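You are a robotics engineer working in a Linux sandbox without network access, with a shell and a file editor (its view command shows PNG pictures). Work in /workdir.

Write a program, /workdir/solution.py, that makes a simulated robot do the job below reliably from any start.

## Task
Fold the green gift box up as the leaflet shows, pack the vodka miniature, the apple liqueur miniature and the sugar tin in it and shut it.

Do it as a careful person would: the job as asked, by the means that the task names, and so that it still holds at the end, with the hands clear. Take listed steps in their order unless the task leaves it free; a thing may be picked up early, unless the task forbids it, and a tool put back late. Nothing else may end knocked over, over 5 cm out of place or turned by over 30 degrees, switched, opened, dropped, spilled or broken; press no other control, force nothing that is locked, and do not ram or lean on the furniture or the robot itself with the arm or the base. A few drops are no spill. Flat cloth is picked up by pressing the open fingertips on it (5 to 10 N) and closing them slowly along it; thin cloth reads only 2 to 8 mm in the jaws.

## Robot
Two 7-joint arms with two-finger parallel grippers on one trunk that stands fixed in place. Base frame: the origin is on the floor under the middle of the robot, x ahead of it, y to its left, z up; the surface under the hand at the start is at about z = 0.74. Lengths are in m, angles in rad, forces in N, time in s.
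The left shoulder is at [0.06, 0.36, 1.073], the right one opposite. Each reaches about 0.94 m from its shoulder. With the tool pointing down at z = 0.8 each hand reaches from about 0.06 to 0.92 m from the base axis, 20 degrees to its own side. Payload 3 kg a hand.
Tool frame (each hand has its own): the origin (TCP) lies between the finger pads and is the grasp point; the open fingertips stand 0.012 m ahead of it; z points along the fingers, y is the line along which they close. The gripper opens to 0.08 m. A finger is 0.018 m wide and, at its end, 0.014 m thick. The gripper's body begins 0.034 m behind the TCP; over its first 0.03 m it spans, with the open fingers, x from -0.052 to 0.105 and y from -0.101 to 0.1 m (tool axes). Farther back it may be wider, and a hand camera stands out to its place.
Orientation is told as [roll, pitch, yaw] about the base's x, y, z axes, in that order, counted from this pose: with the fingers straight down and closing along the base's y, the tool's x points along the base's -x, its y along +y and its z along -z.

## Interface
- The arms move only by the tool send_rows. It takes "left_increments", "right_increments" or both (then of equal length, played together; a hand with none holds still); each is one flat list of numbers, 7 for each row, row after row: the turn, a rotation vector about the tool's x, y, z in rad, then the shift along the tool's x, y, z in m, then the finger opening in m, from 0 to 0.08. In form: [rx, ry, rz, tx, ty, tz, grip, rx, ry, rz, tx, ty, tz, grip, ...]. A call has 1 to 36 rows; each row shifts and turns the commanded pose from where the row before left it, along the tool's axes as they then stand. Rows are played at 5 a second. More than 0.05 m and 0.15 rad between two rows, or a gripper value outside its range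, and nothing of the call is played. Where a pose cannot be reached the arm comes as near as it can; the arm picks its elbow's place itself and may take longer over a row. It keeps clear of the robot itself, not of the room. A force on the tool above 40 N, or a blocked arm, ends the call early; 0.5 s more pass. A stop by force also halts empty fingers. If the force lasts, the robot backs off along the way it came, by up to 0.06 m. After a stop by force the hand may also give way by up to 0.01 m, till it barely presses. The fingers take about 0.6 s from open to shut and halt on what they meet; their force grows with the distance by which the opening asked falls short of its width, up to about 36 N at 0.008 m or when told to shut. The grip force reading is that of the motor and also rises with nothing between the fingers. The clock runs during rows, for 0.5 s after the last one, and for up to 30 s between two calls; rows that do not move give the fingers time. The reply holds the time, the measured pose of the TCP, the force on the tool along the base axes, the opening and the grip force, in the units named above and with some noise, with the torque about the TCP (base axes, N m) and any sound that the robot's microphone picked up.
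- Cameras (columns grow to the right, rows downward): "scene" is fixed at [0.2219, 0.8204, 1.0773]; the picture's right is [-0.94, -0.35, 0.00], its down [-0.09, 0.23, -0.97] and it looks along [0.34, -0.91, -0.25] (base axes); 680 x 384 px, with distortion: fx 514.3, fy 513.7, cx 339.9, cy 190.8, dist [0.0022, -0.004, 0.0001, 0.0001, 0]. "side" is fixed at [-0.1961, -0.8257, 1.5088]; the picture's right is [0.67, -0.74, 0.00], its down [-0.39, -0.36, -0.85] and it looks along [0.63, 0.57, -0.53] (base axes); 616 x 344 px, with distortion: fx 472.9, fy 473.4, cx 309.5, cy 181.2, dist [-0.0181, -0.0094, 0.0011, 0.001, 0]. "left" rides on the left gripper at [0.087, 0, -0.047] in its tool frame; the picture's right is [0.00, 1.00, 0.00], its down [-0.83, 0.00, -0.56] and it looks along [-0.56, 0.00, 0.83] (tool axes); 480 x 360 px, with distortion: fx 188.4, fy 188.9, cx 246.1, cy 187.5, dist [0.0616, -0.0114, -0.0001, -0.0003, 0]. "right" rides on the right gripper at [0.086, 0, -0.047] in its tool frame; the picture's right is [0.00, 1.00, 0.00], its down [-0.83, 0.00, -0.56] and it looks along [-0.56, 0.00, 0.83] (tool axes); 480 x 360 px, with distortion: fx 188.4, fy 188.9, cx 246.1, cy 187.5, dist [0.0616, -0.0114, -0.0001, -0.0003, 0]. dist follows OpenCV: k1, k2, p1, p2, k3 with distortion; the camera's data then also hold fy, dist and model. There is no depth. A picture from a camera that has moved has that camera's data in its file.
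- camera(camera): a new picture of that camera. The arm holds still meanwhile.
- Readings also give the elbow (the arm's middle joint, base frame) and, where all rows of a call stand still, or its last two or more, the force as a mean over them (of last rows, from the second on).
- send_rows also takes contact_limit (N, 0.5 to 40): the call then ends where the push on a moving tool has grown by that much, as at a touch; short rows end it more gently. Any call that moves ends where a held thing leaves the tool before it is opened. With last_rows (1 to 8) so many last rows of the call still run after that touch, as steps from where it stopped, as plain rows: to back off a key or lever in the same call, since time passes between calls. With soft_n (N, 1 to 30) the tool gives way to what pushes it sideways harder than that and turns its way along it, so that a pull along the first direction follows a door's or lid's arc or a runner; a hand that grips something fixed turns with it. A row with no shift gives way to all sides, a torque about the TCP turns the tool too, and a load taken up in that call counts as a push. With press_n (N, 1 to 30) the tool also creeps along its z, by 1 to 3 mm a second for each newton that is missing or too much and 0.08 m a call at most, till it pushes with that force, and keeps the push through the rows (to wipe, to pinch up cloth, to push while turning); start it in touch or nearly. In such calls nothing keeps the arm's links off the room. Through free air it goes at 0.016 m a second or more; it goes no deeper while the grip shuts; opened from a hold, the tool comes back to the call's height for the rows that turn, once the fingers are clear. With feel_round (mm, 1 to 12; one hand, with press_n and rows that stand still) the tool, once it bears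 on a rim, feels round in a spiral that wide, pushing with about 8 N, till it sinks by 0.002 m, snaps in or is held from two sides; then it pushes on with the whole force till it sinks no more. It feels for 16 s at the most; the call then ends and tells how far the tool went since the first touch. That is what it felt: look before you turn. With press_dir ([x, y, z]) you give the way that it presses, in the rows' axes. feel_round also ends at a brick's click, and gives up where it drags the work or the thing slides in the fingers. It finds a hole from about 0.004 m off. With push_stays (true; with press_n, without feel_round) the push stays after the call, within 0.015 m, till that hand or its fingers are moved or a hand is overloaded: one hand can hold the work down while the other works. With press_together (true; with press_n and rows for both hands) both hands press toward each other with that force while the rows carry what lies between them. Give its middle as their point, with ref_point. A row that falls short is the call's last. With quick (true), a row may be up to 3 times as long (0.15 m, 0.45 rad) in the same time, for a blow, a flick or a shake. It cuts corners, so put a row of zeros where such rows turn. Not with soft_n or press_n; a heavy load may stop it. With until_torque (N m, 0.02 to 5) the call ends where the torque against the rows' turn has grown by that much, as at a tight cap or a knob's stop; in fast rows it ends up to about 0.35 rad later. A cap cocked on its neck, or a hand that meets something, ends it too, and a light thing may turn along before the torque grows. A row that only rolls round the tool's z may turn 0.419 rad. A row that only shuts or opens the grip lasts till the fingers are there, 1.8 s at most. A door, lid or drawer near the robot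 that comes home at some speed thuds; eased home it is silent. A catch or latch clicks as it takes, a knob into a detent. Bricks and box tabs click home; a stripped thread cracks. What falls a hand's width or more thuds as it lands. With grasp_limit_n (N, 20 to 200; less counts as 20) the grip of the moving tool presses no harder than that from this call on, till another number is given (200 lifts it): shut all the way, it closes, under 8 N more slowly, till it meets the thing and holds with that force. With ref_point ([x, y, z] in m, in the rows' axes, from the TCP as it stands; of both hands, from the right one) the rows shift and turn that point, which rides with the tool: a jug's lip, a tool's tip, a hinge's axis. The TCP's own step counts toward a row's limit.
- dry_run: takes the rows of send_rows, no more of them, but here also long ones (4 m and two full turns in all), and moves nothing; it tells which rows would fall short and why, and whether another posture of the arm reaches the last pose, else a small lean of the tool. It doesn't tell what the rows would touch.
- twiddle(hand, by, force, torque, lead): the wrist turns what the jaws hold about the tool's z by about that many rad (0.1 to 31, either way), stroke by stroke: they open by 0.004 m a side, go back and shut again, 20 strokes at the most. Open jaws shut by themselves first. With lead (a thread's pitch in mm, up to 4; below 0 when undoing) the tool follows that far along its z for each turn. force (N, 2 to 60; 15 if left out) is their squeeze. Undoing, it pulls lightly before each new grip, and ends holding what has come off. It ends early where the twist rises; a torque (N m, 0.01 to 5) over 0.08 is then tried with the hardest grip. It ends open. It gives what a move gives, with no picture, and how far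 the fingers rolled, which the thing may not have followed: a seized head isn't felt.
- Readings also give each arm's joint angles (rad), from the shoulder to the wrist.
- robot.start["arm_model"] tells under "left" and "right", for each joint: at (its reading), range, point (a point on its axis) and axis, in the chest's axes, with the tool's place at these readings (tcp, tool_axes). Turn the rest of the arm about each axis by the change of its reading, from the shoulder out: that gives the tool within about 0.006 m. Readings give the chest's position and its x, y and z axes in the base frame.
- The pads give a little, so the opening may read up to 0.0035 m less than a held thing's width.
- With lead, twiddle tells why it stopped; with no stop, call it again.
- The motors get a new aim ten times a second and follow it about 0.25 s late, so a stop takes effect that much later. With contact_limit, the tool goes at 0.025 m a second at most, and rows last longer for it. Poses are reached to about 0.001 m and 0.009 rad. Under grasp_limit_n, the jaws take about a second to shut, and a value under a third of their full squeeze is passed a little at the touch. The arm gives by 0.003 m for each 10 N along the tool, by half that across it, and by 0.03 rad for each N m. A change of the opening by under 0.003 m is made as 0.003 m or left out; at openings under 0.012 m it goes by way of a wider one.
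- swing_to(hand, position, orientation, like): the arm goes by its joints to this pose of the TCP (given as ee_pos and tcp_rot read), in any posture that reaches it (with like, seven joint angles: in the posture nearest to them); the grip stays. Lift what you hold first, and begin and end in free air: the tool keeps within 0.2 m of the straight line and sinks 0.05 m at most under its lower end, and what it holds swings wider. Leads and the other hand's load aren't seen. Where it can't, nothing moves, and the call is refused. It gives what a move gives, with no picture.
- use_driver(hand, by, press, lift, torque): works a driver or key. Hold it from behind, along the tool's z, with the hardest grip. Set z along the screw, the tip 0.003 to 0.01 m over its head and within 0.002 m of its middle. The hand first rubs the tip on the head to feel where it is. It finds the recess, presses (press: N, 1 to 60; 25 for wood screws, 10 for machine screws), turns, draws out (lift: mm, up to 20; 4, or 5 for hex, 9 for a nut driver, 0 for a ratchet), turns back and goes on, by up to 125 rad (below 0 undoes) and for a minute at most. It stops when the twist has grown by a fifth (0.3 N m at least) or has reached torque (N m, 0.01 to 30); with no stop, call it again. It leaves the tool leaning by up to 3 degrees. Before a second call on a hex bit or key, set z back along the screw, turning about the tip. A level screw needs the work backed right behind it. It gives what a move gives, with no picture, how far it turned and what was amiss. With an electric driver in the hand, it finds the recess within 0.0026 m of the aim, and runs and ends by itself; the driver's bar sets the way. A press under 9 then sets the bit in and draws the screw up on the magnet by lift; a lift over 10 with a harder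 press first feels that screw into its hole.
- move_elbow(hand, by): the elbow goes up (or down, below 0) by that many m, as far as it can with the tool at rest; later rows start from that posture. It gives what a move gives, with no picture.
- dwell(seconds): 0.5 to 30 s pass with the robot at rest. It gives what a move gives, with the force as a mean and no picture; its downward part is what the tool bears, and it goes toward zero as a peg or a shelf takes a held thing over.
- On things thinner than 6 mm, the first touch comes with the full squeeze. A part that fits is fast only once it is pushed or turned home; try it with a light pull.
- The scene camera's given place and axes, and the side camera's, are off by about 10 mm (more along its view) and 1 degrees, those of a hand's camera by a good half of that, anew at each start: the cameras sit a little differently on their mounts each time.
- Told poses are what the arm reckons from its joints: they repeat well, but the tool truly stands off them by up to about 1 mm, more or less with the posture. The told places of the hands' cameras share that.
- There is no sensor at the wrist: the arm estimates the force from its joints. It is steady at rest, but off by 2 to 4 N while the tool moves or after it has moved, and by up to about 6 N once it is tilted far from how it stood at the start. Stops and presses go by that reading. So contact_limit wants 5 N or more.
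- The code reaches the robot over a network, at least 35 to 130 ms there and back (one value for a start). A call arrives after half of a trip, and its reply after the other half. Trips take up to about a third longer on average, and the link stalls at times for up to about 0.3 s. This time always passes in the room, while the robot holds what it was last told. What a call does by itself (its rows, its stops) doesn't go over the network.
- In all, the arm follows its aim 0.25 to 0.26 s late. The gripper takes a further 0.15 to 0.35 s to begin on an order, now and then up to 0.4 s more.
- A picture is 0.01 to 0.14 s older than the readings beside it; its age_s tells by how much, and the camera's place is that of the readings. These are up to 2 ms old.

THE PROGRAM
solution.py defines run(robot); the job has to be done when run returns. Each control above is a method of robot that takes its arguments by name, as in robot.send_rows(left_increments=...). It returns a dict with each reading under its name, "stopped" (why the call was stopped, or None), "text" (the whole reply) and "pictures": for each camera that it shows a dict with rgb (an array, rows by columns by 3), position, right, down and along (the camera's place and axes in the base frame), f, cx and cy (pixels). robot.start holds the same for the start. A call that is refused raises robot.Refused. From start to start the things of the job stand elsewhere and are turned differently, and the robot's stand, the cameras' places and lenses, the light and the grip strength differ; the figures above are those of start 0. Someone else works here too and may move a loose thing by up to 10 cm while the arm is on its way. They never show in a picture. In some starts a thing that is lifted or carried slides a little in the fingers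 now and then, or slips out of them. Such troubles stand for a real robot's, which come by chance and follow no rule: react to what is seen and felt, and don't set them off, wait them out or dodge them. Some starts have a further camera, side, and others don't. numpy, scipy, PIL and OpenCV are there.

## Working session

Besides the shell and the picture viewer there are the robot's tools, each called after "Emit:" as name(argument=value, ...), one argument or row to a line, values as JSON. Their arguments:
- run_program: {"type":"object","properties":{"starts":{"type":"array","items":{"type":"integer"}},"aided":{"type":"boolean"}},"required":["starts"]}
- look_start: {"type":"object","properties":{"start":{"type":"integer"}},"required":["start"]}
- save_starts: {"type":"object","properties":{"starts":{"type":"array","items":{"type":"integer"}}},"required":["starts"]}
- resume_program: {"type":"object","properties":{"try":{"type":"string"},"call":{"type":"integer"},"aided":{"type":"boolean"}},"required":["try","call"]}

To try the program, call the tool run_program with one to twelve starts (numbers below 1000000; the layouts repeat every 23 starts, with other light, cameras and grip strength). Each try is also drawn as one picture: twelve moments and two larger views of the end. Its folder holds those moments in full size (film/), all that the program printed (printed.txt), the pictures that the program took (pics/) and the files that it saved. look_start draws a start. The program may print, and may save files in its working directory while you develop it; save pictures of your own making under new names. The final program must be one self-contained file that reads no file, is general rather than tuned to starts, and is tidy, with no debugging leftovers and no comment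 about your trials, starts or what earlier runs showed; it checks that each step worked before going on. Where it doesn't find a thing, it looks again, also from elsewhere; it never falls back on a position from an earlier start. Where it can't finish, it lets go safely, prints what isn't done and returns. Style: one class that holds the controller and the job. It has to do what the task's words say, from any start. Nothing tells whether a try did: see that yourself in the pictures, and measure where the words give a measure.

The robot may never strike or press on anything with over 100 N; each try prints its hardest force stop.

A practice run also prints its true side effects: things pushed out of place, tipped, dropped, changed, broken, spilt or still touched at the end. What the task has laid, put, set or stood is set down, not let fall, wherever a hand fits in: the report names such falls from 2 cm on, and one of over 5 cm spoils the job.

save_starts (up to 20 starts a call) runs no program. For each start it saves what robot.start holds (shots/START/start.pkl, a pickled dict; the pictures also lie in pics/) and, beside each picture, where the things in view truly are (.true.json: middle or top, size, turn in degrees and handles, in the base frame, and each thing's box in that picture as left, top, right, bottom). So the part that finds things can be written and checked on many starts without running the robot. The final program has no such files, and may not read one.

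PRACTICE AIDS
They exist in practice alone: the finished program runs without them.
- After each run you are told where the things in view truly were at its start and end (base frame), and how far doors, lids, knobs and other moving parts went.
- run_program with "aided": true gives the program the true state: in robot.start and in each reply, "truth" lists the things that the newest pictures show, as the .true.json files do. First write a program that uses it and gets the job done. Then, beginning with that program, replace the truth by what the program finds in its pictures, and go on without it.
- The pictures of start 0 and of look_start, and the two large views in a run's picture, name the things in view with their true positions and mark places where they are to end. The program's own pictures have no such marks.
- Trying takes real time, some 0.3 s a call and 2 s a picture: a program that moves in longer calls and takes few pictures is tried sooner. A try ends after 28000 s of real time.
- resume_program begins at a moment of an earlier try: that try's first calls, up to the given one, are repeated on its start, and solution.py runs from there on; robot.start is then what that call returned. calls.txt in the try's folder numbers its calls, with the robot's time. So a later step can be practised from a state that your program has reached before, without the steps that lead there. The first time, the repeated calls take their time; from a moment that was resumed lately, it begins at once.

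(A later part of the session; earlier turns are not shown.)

View /workdir/v/s0_scene.png

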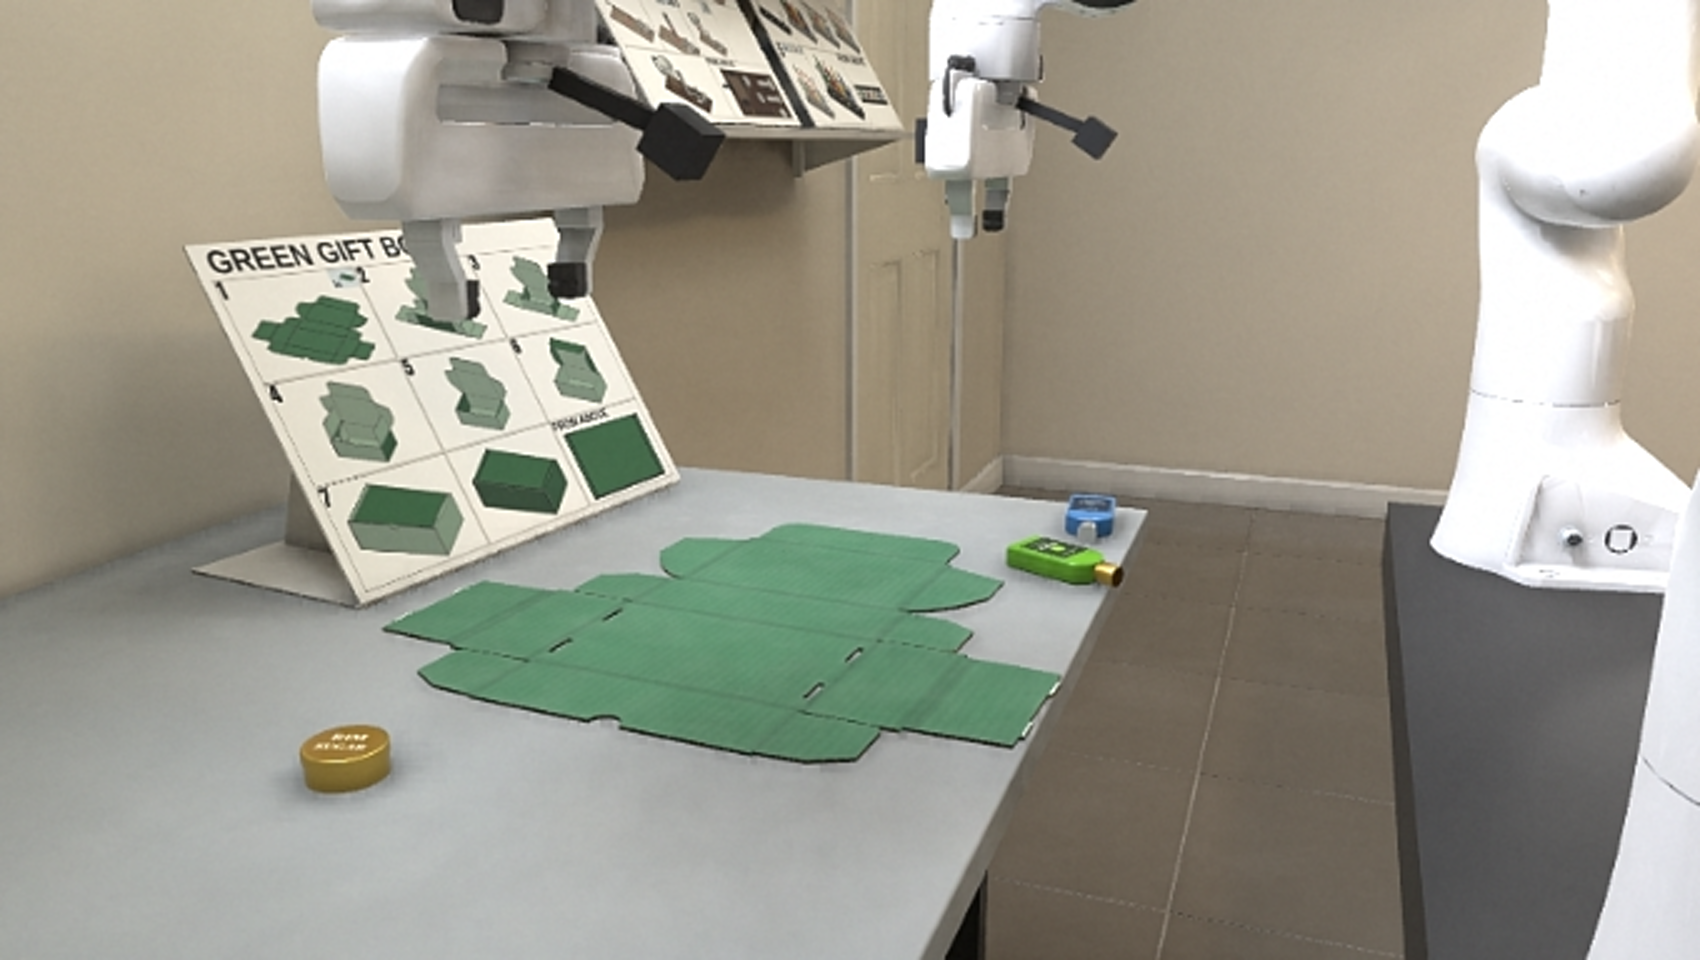

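View /workdir/v/s0_right.png

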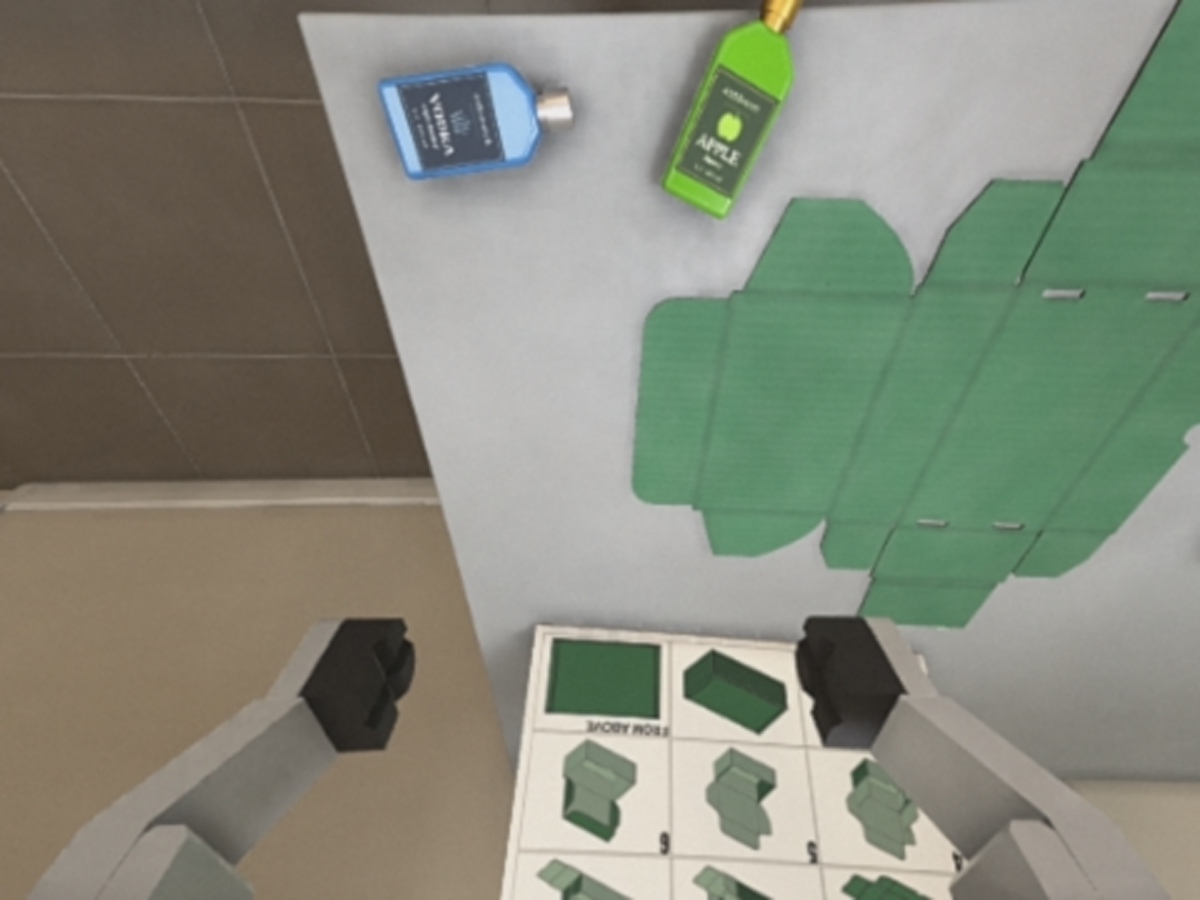

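```bash
cd /workdir; python3 - <<'E'
import pickle,cv2,numpy as np
for part,rng in enumerate([range(0,12),range(12,23)]):
    ims=[]
    for s in rng:
        d=pickle.load(open(f'shots/{s}/start.pkl','rb'))
        im=cv2.resize(d['pictures']['scene']['rgb'][:,:,::-1],(600,340))
        cv2.putText(im,str(s)+(' side' if 'side' in d['pictures'] else ''),(5,25),0,0.8,(0,0,255),2)
        ims.append(im)
        print(s,{c:p['rgb'].shape[:2] for c,p in d['pictures'].items()}, d['pictures']['scene']['position'], d['pictures']['left']['f'], d['left_ee_pos'],d['right_ee_pos'],d['chest position'])
    while len(ims)<12: ims.append(ims[0]*0)
    cv2.imwrite(f'v/mont{part}.png',np.vstack([np.hstack(ims[i:i+3]) for i in range(0,12,3)]))
E
python3 - <<'E'
import json
for s in (9,20):
  for c in ['scene','left','right','side']:
    d=json.load(open(f'/workdir/shots/{s}/pics/000_{c}.true.json'))
    for t in d['things']:
        if 'leaflet' in t['name']: print(s,c,t)
d=json.load(open(f'/workdir/shots/3/pics/000_scene.true.json'))
for t in d['things']: print(t)
E
```

```text
0 {'scene': (384, 680), 'right': (360, 480), 'left': (360, 480), 'side': (344, 616)} [0.2219 0.8204 1.0773] 188.4 [0.5957, 0.2968, 1.0141] [0.5095, -0.2334, 1.0189] [0.0001, -0.0, 1.073]
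1 {'scene': (384, 680), 'right': (360, 480), 'left': (360, 480), 'side': (344, 616)} [ 0.1935 -0.8084  1.0714] 188.4 [0.6342, 0.2374, 1.034] [0.5115, -0.2026, 1.0] [-0.0001, -0.0001, 1.073]
2 {'scene': (384, 680), 'right': (360, 480), 'left': (360, 480), 'side': (344, 616)} [ 0.3833 -0.9292  1.0742] 188.4 [0.5738, 0.1688, 1.0124] [0.5736, -0.2595, 0.985] [-0.0001, -0.0, 1.0729]
3 {'scene': (384, 680), 'right': (360, 480), 'left': (360, 480), 'side': (344, 616)} [0.1142 0.9272 1.3904] 188.4 [0.5628, 0.03, 1.0695] [0.3784, -0.4065, 1.0226] [-0.0001, 0.0, 1.0731]
4 {'scene': (384, 680), 'right': (360, 480), 'left': (360, 480), 'side': (344, 616)} [0.1195 0.9772 1.112 ] 188.4 [0.4257, 0.3348, 1.0092] [0.5906, -0.1493, 1.0486] [0.0001, 0.0002, 1.073]
5 {'scene': (384, 680), 'right': (360, 480), 'left': (360, 480), 'side': (344, 616)} [0.2112 0.8358 1.1503] 188.4 [0.4882, 0.322, 0.9743] [0.5985, -0.1225, 1.0131] [0.0, 0.0, 1.073]
6 {'scene': (384, 680), 'right': (360, 480), 'left': (360, 480), 'side': (344, 616)} [ 0.0914 -0.7602  1.1081] 188.4 [0.5128, 0.164, 1.0332] [0.5154, -0.307, 1.025] [0.0001, -0.0001, 1.073]
7 {'scene': (384, 680), 'right': (360, 480), 'left': (360, 480), 'side': (344, 616)} [0.0151 0.7068 1.189 ] 188.4 [0.5502, 0.3074, 1.0066] [0.5118, -0.183, 0.9892] [-0.0, -0.0001, 1.073]
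8 {'scene': (384, 680), 'right': (360, 480), 'left': (360, 480), 'side': (344, 616)} [0.5094 1.1758 1.1049] 188.4 [0.5744, 0.284, 1.0556] [0.589, -0.2232, 0.9724] [0.0001, -0.0001, 1.0729]
9 {'scene': (384, 680), 'right': (360, 480), 'left': (360, 480), 'side': (344, 616)} [ 0.1971 -0.7254  1.0652] 188.4 [0.5589, 0.2517, 1.0049] [0.6744, -0.1745, 0.979] [-0.0001, 0.0, 1.0729]
10 {'scene': (384, 680), 'right': (360, 480), 'left': (360, 480), 'side': (344, 616)} [0.0117 0.7959 1.0597] 188.4 [0.5342, 0.2676, 0.987] [0.5381, -0.2335, 0.9901] [0.0001, -0.0001, 1.0728]
11 {'scene': (384, 680), 'right': (360, 480), 'left': (360, 480), 'side': (344, 616)} [0.2528 0.9838 1.1155] 188.4 [0.4877, 0.4173, 1.0687] [0.4802, -0.0654, 0.9964] [0.0002, 0.0, 1.0729]
12 {'scene': (384, 680), 'right': (360, 480), 'left': (360, 480), 'side': (344, 616)} [0.2387 0.7524 1.2465] 188.4 [0.4788, 0.0774, 1.0087] [0.4719, -0.3333, 1.0066] [-0.0, -0.0002, 1.073]
13 {'scene': (384, 680), 'right': (360, 480), 'left': (360, 480), 'side': (344, 616)} [0.5555 0.8501 1.2388] 188.4 [0.5921, 0.195, 0.9852] [0.4863, -0.2518, 1.0461] [-0.0, 0.0001, 1.0729]
14 {'scene': (384, 680), 'right': (360, 480), 'left': (360, 480), 'side': (344, 616)} [ 0.3808 -1.2489  1.2901] 188.4 [0.6184, 0.1197, 0.9929] [0.5182, -0.2836, 1.0472] [0.0, 0.0, 1.0727]
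15 {'scene': (384, 680), 'right': (360, 480), 'left': (360, 480), 'side': (344, 616)} [0.1311 0.8203 1.2094] 188.4 [0.4799, 0.243, 0.9747] [0.5674, -0.1862, 1.0042] [0.0, 0.0002, 1.0731]
16 {'scene': (384, 680), 'right': (360, 480), 'left': (360, 480), 'side': (344, 616)} [ 0.2417 -0.6787  1.0622] 188.4 [0.5457, 0.2853, 1.0131] [0.653, -0.1825, 1.0249] [-0.0001, 0.0001, 1.0729]
17 {'scene': (384, 680), 'right': (360, 480), 'left': (360, 480), 'side': (344, 616)} [ 0.2738 -0.7706  1.199 ] 188.4 [0.4488, 0.2824, 1.0549] [0.5584, -0.1788, 1.0128] [-0.0, 0.0001, 1.0732]
18 {'scene': (384, 680), 'right': (360, 480), 'left': (360, 480), 'side': (344, 616)} [ 0.2222 -0.8317  1.1083] 188.4 [0.5853, 0.282, 1.056] [0.5232, -0.254, 1.0747] [0.0001, 0.0, 1.0729]
19 {'scene': (384, 680), 'right': (360, 480), 'left': (360, 480), 'side': (344, 616)} [ 0.5873 -0.7886  1.0615] 188.4 [0.4641, 0.3086, 1.069] [0.5446, -0.0983, 1.0144] [-0.0, -0.0001, 1.073]
20 {'scene': (384, 680), 'right': (360, 480), 'left': (360, 480), 'side': (344, 616)} [ 0.2433 -0.8185  1.0538] 188.4 [0.6431, 0.1848, 0.993] [0.5793, -0.305, 1.0244] [0.0001, -0.0, 1.0731]
21 {'scene': (384, 680), 'right': (360, 480), 'left': (360, 480), 'side': (344, 616)} [ 0.1797 -0.9254  1.1162] 188.4 [0.5745, 0.1274, 0.9844] [0.5218, -0.3493, 0.9997] [0.0001, -0.0001, 1.073]
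22 {'scene': (384, 680), 'right': (360, 480), 'left': (360, 480), 'side': (344, 616)} [ 0.1606 -0.6932  1.1587] 188.4 [0.6333, 0.1892, 1.0137] [0.5783, -0.2165, 1.0195] [-0.0001, -0.0, 1.0729]
9 scene {'name': 'gift box leaflet', 'centre': [0.858, -0.023, 0.873], 'size': [0.42, 0.193, 0.265], 'yaw': -96.0, 'tilt': 0, 'foot_top_z': [0.74, 1.005], 'box': [482, 102, 684, 309]}
9 left {'name': 'gift box leaflet', 'centre': [0.858, -0.023, 0.873], 'size': [0.42, 0.193, 0.265], 'yaw': -96.0, 'tilt': 0, 'foot_top_z': [0.74, 1.005], 'box': [-15, 210, 224, 382]}
9 right {'name': 'gift box leaflet', 'centre': [0.858, -0.023, 0.873], 'size': [0.42, 0.193, 0.265], 'yaw': -96.0, 'tilt': 0, 'foot_top_z': [0.74, 1.005], 'box': [184, 164, 506, 382]}
9 side {'name': 'gift box leaflet', 'centre': [0.858, -0.023, 0.873], 'size': [0.42, 0.193, 0.265], 'yaw': -96.0, 'tilt': 0, 'foot_top_z': [0.74, 1.005], 'box': [140, 42, 316, 180]}
20 scene {'name': 'gift box leaflet', 'centre': [0.86, -0.198, 0.873], 'size': [0.42, 0.193, 0.265], 'yaw': -101.0, 'tilt': 0, 'foot_top_z': [0.74, 1.005], 'box': [430, 107, 684, 337]}
20 left {'name': 'gift box leaflet', 'centre': [0.86, -0.198, 0.873], 'size': [0.42, 0.193, 0.265], 'yaw': -101.0, 'tilt': 0, 'foot_top_z': [0.74, 1.005], 'box': [-15, 187, 170, 382]}
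20 right {'name': 'gift box leaflet', 'centre': [0.86, -0.198, 0.873], 'size': [0.42, 0.193, 0.265], 'yaw': -101.0, 'tilt': 0, 'foot_top_z': [0.74, 1.005], 'box': [166, 193, 424, 380]}
20 side {'name': 'gift box leaflet', 'centre': [0.86, -0.198, 0.873], 'size': [0.42, 0.193, 0.265], 'yaw': -101.0, 'tilt': 0, 'foot_top_z': [0.74, 1.005], 'box': [352, 95, 511, 258]}
{'name': 'green gift box', 'centre': [0.383, -0.113, 0.741], 'size': [0.206, 0.123, 0.003], 'yaw': -93.0, 'tilt': 0, 'foot_top_z': [0.74, 0.743], 'box': [317, 215, 391, 267]}
{'name': 'vodka miniature', 'centre': [0.303, -0.418, 0.75], 'size': [0.042, 0.096, 0.02], 'yaw': 75.0, 'tilt': 0, 'foot_top_z': [0.74, 0.76], 'box': [391, 179, 425, 193]}
{'name': 'green gift box inside', 'top': [0.387, -0.114, 0.743], 'size': [0.162, 0.096], 'yaw': -93.0}
{'name': 'apple liqueur miniature', 'centre': [0.514, -0.389, 0.75], 'size': [0.042, 0.096, 0.02], 'yaw': 63.0, 'tilt': 0, 'foot_top_z': [0.74, 0.76], 'box': [320, 174, 350, 191]}
{'name': 'sugar tin', 'centre': [0.583, 0.087, 0.749], 'size': [0.047, 0.047, 0.019], 'yaw': -23.0, 'tilt': 0, 'foot_top_z': [0.74, 0.759], 'box': [232, 260, 255, 279]}
{'name': 'green gift box right inner wall', 'centre': [0.373, -0.317, 0.741], 'handles': [[0.372, -0.341, 0.741]], 'moves': 'turns', 'axis': [-1.0, 0.05, 0.0], 'pivot': [0.375, -0.286, 0.741], 'now': 0.0, 'shut_open': [90.0, 0.0], 'box': [354, 194, 400, 210]}
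{'name': 'green gift box right wall top', 'centre': [0.375, -0.283, 0.741], 'moves': 'turns', 'axis': [-1.0, 0.05, 0.0], 'pivot': [0.375, -0.28, 0.741], 'now': 0.0, 'shut_open': [90.0, 0.0], 'box': [354, 204, 396, 211]}
{'name': 'green gift box right outer wall', 'centre': [0.376, -0.248, 0.741], 'moves': 'turns', 'axis': [-1.0, 0.05, 0.0], 'pivot': [0.378, -0.217, 0.741], 'now': 0.0, 'shut_open': [90.0, 0.0], 'box': [345, 205, 397, 222]}
{'name': 'green gift box left lid wing', 'centre': [0.573, -0.007, 0.741], 'handles': [[0.587, 0.015, 0.741]], 'moves': 'turns', 'axis': [1.0, -0.05, 0.0], 'pivot': [0.57, -0.03, 0.741], 'now': 0.0, 'shut_open': [90.0, 0.0], 'box': [247, 242, 292, 259]}
{'name': 'green gift box right back ear', 'centre': [0.468, -0.245, 0.741], 'handles': [[0.463, -0.267, 0.741]], 'moves': 'turns', 'axis': [-1.0, 0.05, 0.0], 'pivot': [0.472, -0.218, 0.741], 'now': 0.0, 'shut_open': [90.0, 0.0], 'box': [323, 204, 350, 216]}
{'name': 'green gift box left back ear', 'centre': [0.48, 0.01, 0.741], 'handles': [[0.477, 0.032, 0.741]], 'moves': 'turns', 'axis': [1.0, -0.05, 0.0], 'pivot': [0.481, -0.018, 0.741], 'now': 0.0, 'shut_open': [90.0, 0.0], 'box': [288, 252, 316, 270]}
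{'name': 'green gift box right front ear', 'centre': [0.285, -0.236, 0.741], 'handles': [[0.288, -0.259, 0.741]], 'moves': 'turns', 'axis': [-1.0, 0.05, 0.0], 'pivot': [0.284, -0.209, 0.741], 'now': -0.0, 'shut_open': [90.0, 0.0], 'box': [392, 213, 416, 226]}
{'name': 'green gift box lid', 'centre': [0.567, -0.122, 0.741], 'moves': 'turns', 'axis': [-0.05, -1.0, 0.0], 'pivot': [0.507, -0.119, 0.741], 'now': -0.0, 'shut_open': [90.0, 0.0], 'box': [247, 207, 320, 250]}
{'name': 'green gift box back wall', 'centre': [0.476, -0.118, 0.741], 'moves': 'turns', 'axis': [-0.05, -1.0, 0.0], 'pivot': [0.444, -0.116, 0.741], 'now': -0.0, 'shut_open': [90.0, 0.0], 'box': [292, 212, 344, 256]}
{'name': 'green gift box left outer wall', 'centre': [0.389, 0.021, 0.741], 'moves': 'turns', 'axis': [1.0, -0.05, 0.0], 'pivot': [0.387, -0.01, 0.741], 'now': 0.0, 'shut_open': [90.0, 0.0], 'box': [306, 256, 369, 283]}
{'name': 'green gift box left wall top', 'centre': [0.391, 0.056, 0.741], 'moves': 'turns', 'axis': [1.0, -0.05, 0.0], 'pivot': [0.39, 0.053, 0.741], 'now': 0.0, 'shut_open': [90.0, 0.0], 'box': [307, 273, 359, 284]}
```

View /workdir/v/mont0.png

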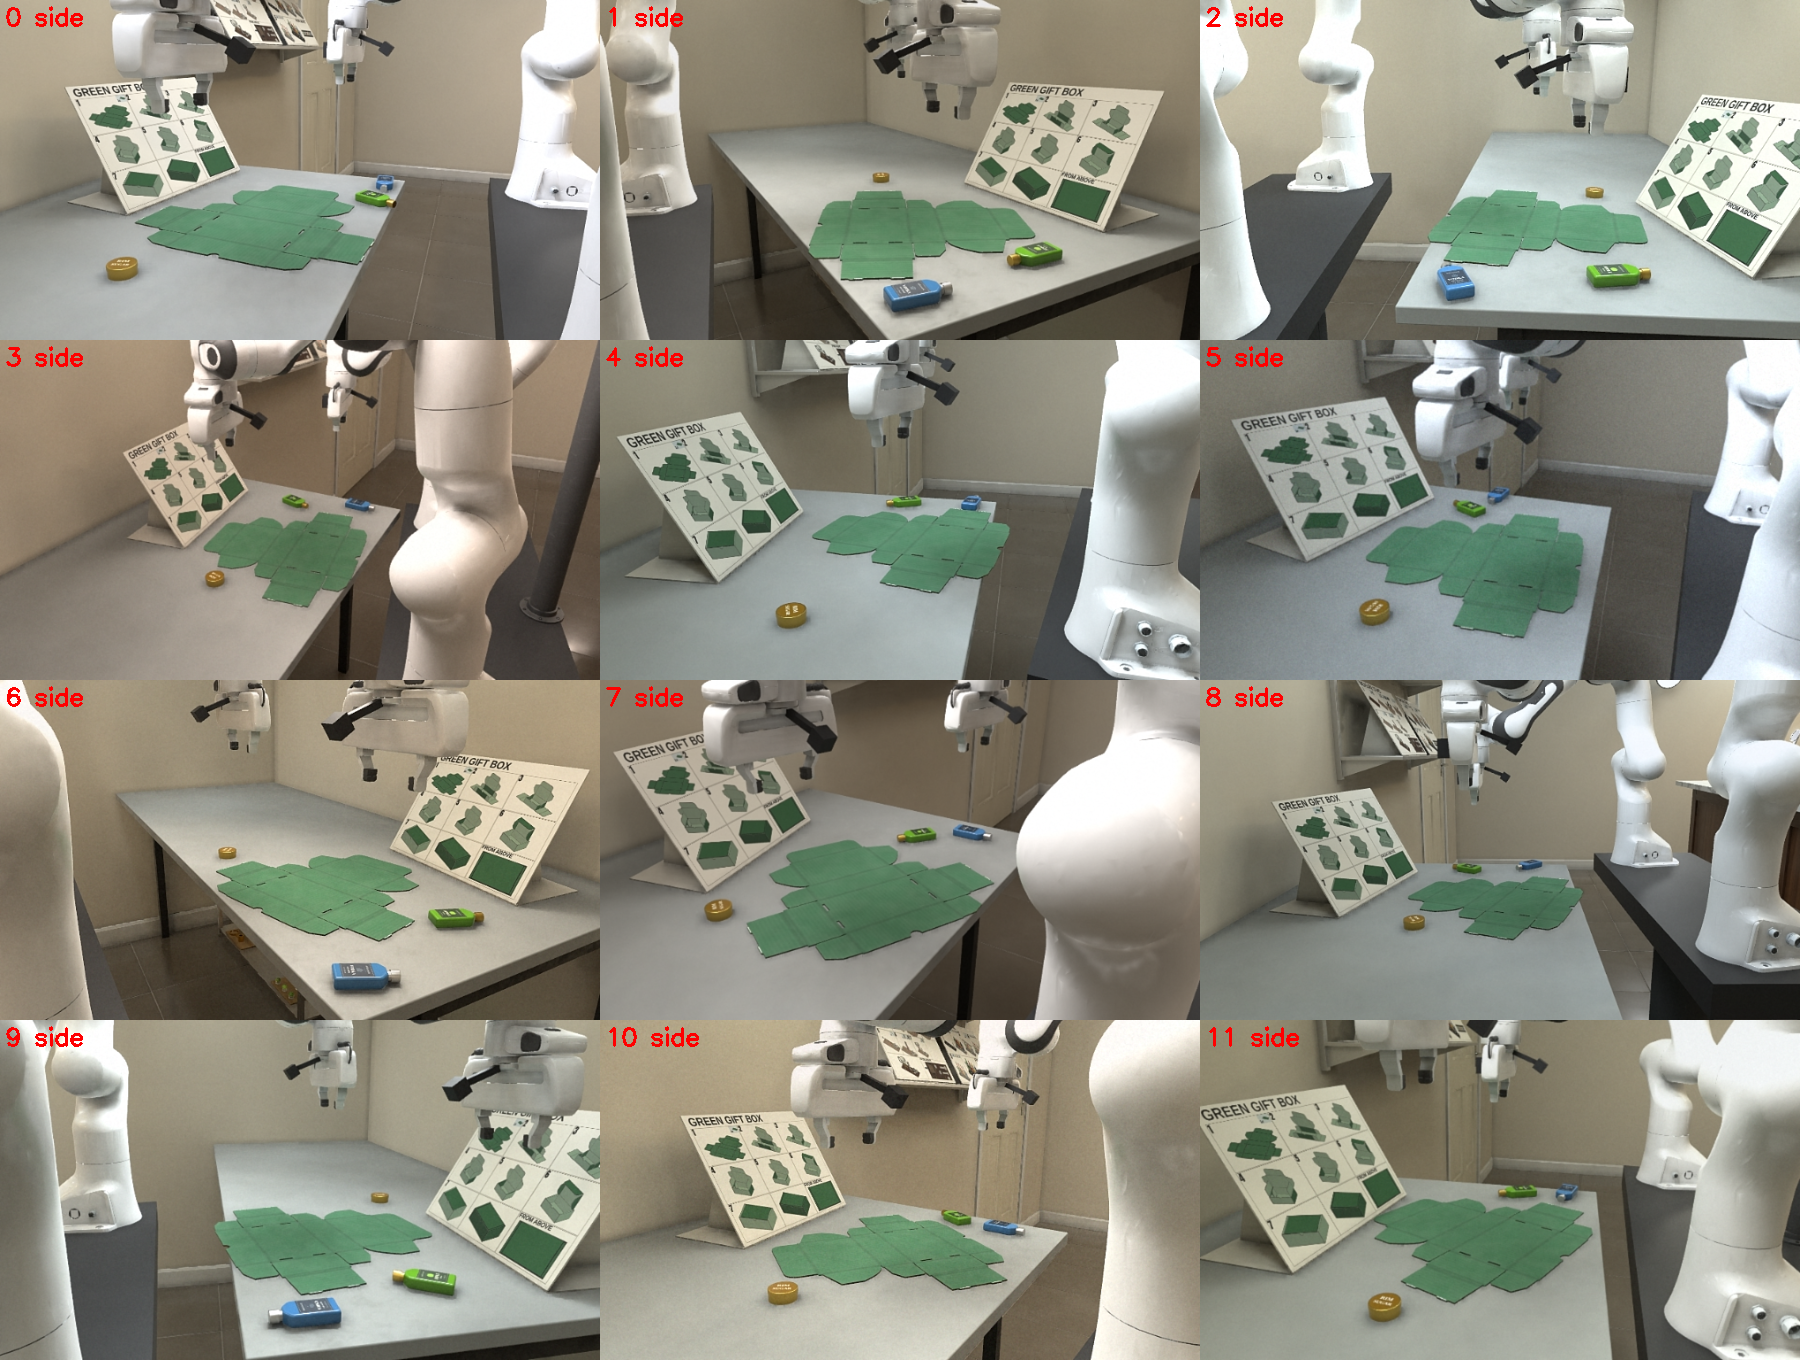

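View /workdir/v/mont1.png

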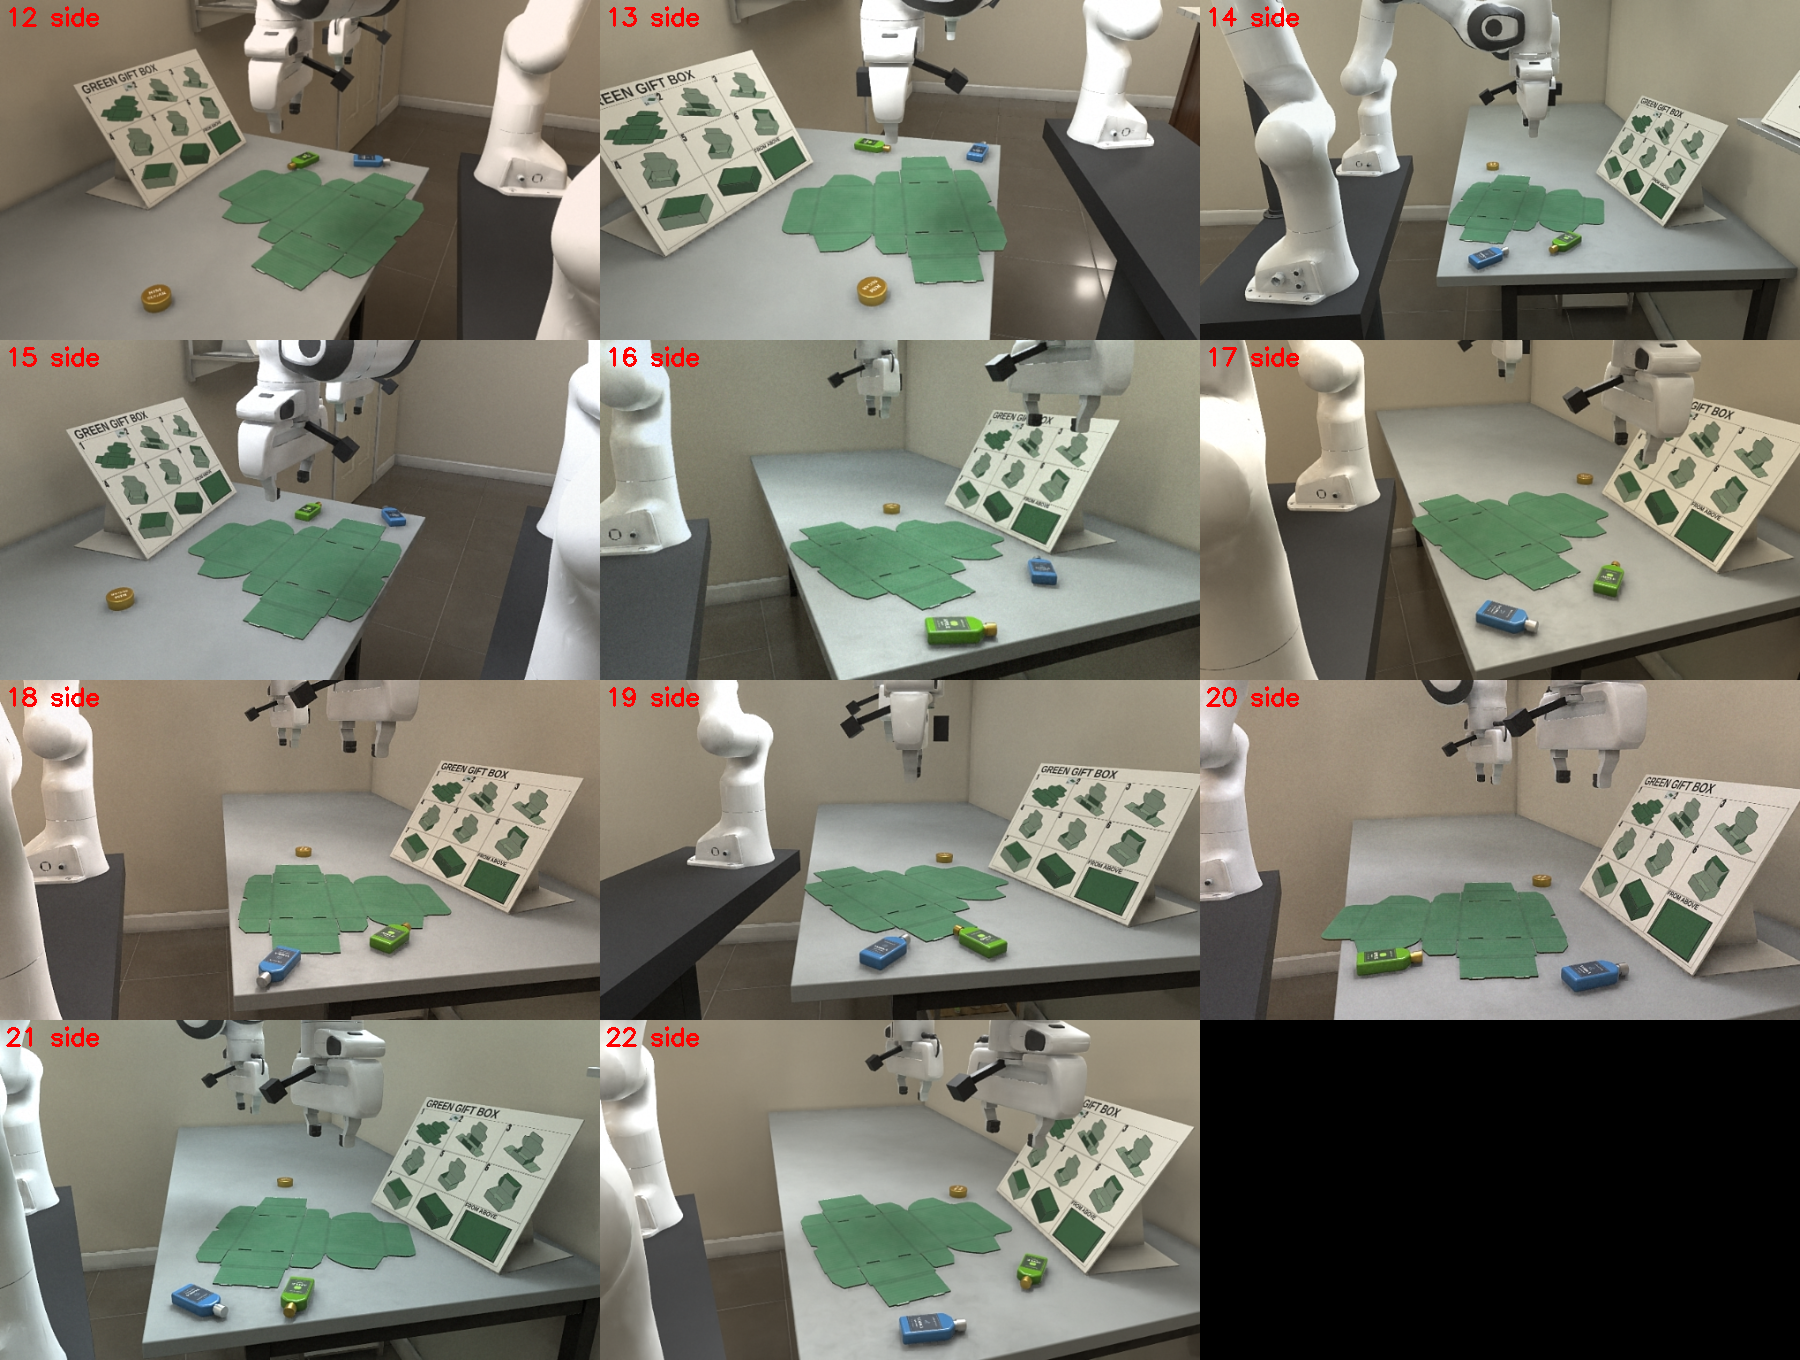

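```bash
cd /workdir; python3 - <<'E'
import pickle,cv2,numpy as np
d=pickle.load(open(f'shots/13/start.pkl','rb'))
a=d['pictures']['scene']['rgb'][60:310,0:260,::-1]
d=pickle.load(open(f'shots/20/start.pkl','rb'))
b=d['pictures']['scene']['rgb'][95:345,420:680,::-1]
cv2.imwrite('v/leaf.png',cv2.resize(np.hstack([a,b]),None,fx=3.5,fy=3.5,interpolation=cv2.INTER_CUBIC))
E
```

```text
(no output)
```

View /workdir/v/leaf.png

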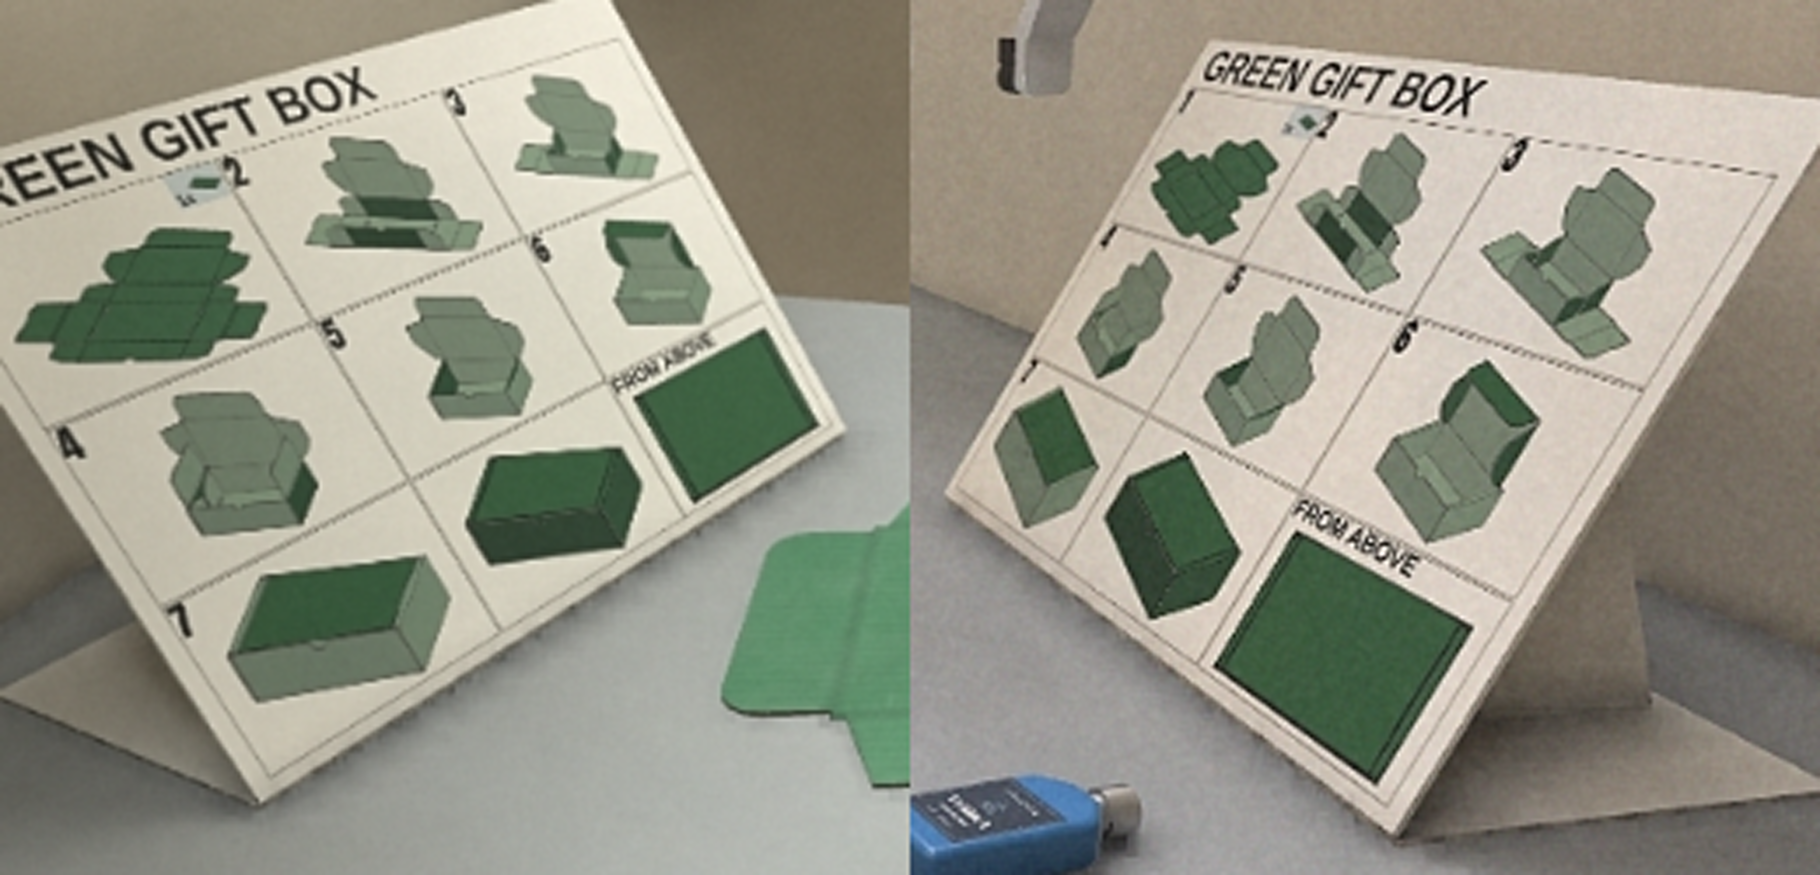

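```bash
cd /workdir; python3 - <<'E'
import json,numpy as np,collections
acc=collections.defaultdict(lambda: collections.defaultdict(list))
for s in range(23):
    T={}
    for c in ['scene','left','right','side']:
        d=json.load(open(f'shots/{s}/pics/000_{c}.true.json'))
        for t in d['things']: T[t['name']]=t
    b=T['green gift box']
    c=np.array(b['centre'][:2]); yaw=np.radians(b['yaw'])
    # refine yaw
    far=[t for n,t in T.items() if n.endswith(('tuck flap','lid','back wall'))]
    v=np.array(max(far,key=lambda t:np.linalg.norm(np.array(t['centre'][:2])-c))['centre'][:2])-c
    yaw=np.arctan2(v[1],v[0])-np.pi/2
    R=np.array([[np.cos(yaw),-np.sin(yaw)],[np.sin(yaw),np.cos(yaw)]])
    for n,t in T.items():
        if not n.startswith('green gift box '): continue
        for k in ['centre','pivot','top']:
            if k in t: acc[n][k].append((np.array(t[k][:2])-c)@R)
        if 'handles' in t: acc[n]['handle'].append((np.array(t['handles'][0][:2])-c)@R)
        if 'shut_open' in t: acc[n]['so'].append(t['shut_open'])
for n in sorted(acc):
    print(n[15:].ljust(18),' '.join(f"{k}={np.round(np.mean(v,0)*(1000 if k!='so' else 1),1)}(n{len(v)})" for k,v in acc[n].items()))
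E
```

```text
Traceback (most recent call last):
  File "<stdin>", line 12, in <module>
ValueError: max() iterable argument is empty
```

```bash
cd /workdir; python3 - <<'E'
import json,numpy as np,collections
acc=collections.defaultdict(lambda: collections.defaultdict(list))
for s in range(23):
    T={}
    for c in ['scene','left','right','side']:
        d=json.load(open(f'shots/{s}/pics/000_{c}.true.json'))
        for t in d['things']: T[t['name']]=t
    b=T['green gift box']
    c=np.array(b['centre'][:2]); yaw=np.radians(b['yaw'])
    far=[t for n,t in T.items() if n.endswith(('tuck flap','lid','back wall'))]
    print(s,len(T),end='; ')
    if far:
        v=np.array(max(far,key=lambda t:np.linalg.norm(np.array(t['centre'][:2])-c))['centre'][:2])-c
        yaw=np.arctan2(v[1],v[0])-np.pi/2
    R=np.array([[np.cos(yaw),-np.sin(yaw)],[np.sin(yaw),np.cos(yaw)]])
    for n,t in T.items():
        if not n.startswith('green gift box '): continue
        for k in ['centre','pivot','top']:
            if k in t: acc[n][k].append((np.array(t[k][:2])-c)@R)
        if 'handles' in t: acc[n]['handle'].append((np.array(t['handles'][0][:2])-c)@R)
        if 'shut_open' in t: acc[n]['so'].append(t['shut_open'])
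print()
for n in sorted(acc):
    print(n[15:].ljust(18),' '.join(f"{k}={np.round(np.mean(v,0)*(1000 if k!='so' else 1),1)}(n{len(v)})" for k,v in acc[n].items()))
E
```

```text
0 16; 1 16; 2 16; 3 16; 4 16; 5 16; 6 16; 7 16; 8 16; 9 16; 10 16; 11 16; 12 16; 13 16; 14 16; 15 16; 16 16; 17 16; 18 16; 19 16; 20 16; 21 16; 22 16; 
back wall          centre=[-0.1 93. ](n14) pivot=[ 0.  61.6](n14) so=[90.  0.](n14)
front wall         centre=[  0.1 -92.7](n8) pivot=[  0.1 -61.7](n8) so=[90.  0.](n8)
inside             top=[0.2 3.9](n23)
left back ear      centre=[-127.3   91.7](n20) pivot=[-99.8  93.8](n20) handle=[-149.3   87.7](n20) so=[90.  0.](n20)
left front ear     centre=[-127.4  -91.5](n14) pivot=[-100.   -93.7](n14) handle=[-149.6  -87.5](n14) so=[90.  0.](n14)
left inner wall    centre=[-204.1   -0.3](n21) pivot=[-1.73e+02 -1.00e-01](n21) handle=[-227.4   -0. ](n21) so=[90.  0.](n21)
left lid wing      centre=[-115.3  185.2](n16) pivot=[-91.9 182.8](n16) handle=[-137.9  198.2](n16) so=[90.  0.](n16)
left outer wall    centre=[-1.35e+02 -1.00e-01](n22) pivot=[-1.033e+02 -1.000e-01](n22) so=[90.  0.](n22)
left wall top      centre=[-1.696e+02 -1.000e-01](n22) pivot=[-166.2   -0. ](n22) so=[90.  0.](n22)
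lid                centre=[ -0.  184.4](n12) pivot=[1.000e-01 1.246e+02](n12) so=[90.  0.](n12)
right back ear     centre=[127.6  91.6](n20) pivot=[99.8 93.8](n20) handle=[149.6  87.7](n20) so=[90.  0.](n20)
right front ear    centre=[127.7 -91.5](n8) pivot=[100.1 -93.9](n8) handle=[150.  -87.6](n8) so=[90.  0.](n8)
right inner wall   centre=[204.1  -0. ](n20) pivot=[1.732e+02 1.000e-01](n20) handle=[227.5   0. ](n20) so=[90.  0.](n20)
right lid wing     centre=[115.5 185.5](n12) pivot=[ 92.1 182.8](n12) handle=[138.2 198.4](n12) so=[90.  0.](n12)
right outer wall   centre=[1.352e+02 1.000e-01](n15) pivot=[ 1.036e+02 -1.000e-01](n15) so=[90.  0.](n15)
right wall top     centre=[1.7e+02 1.0e-01](n21) pivot=[ 1.664e+02 -1.000e-01](n21) so=[90.  0.](n21)
tuck flap          centre=[  0.  272.1](n6) pivot=[ -0.  243.9](n6) handle=[-1.000e-01  2.921e+02](n6) so=[90.  0.](n6)
```

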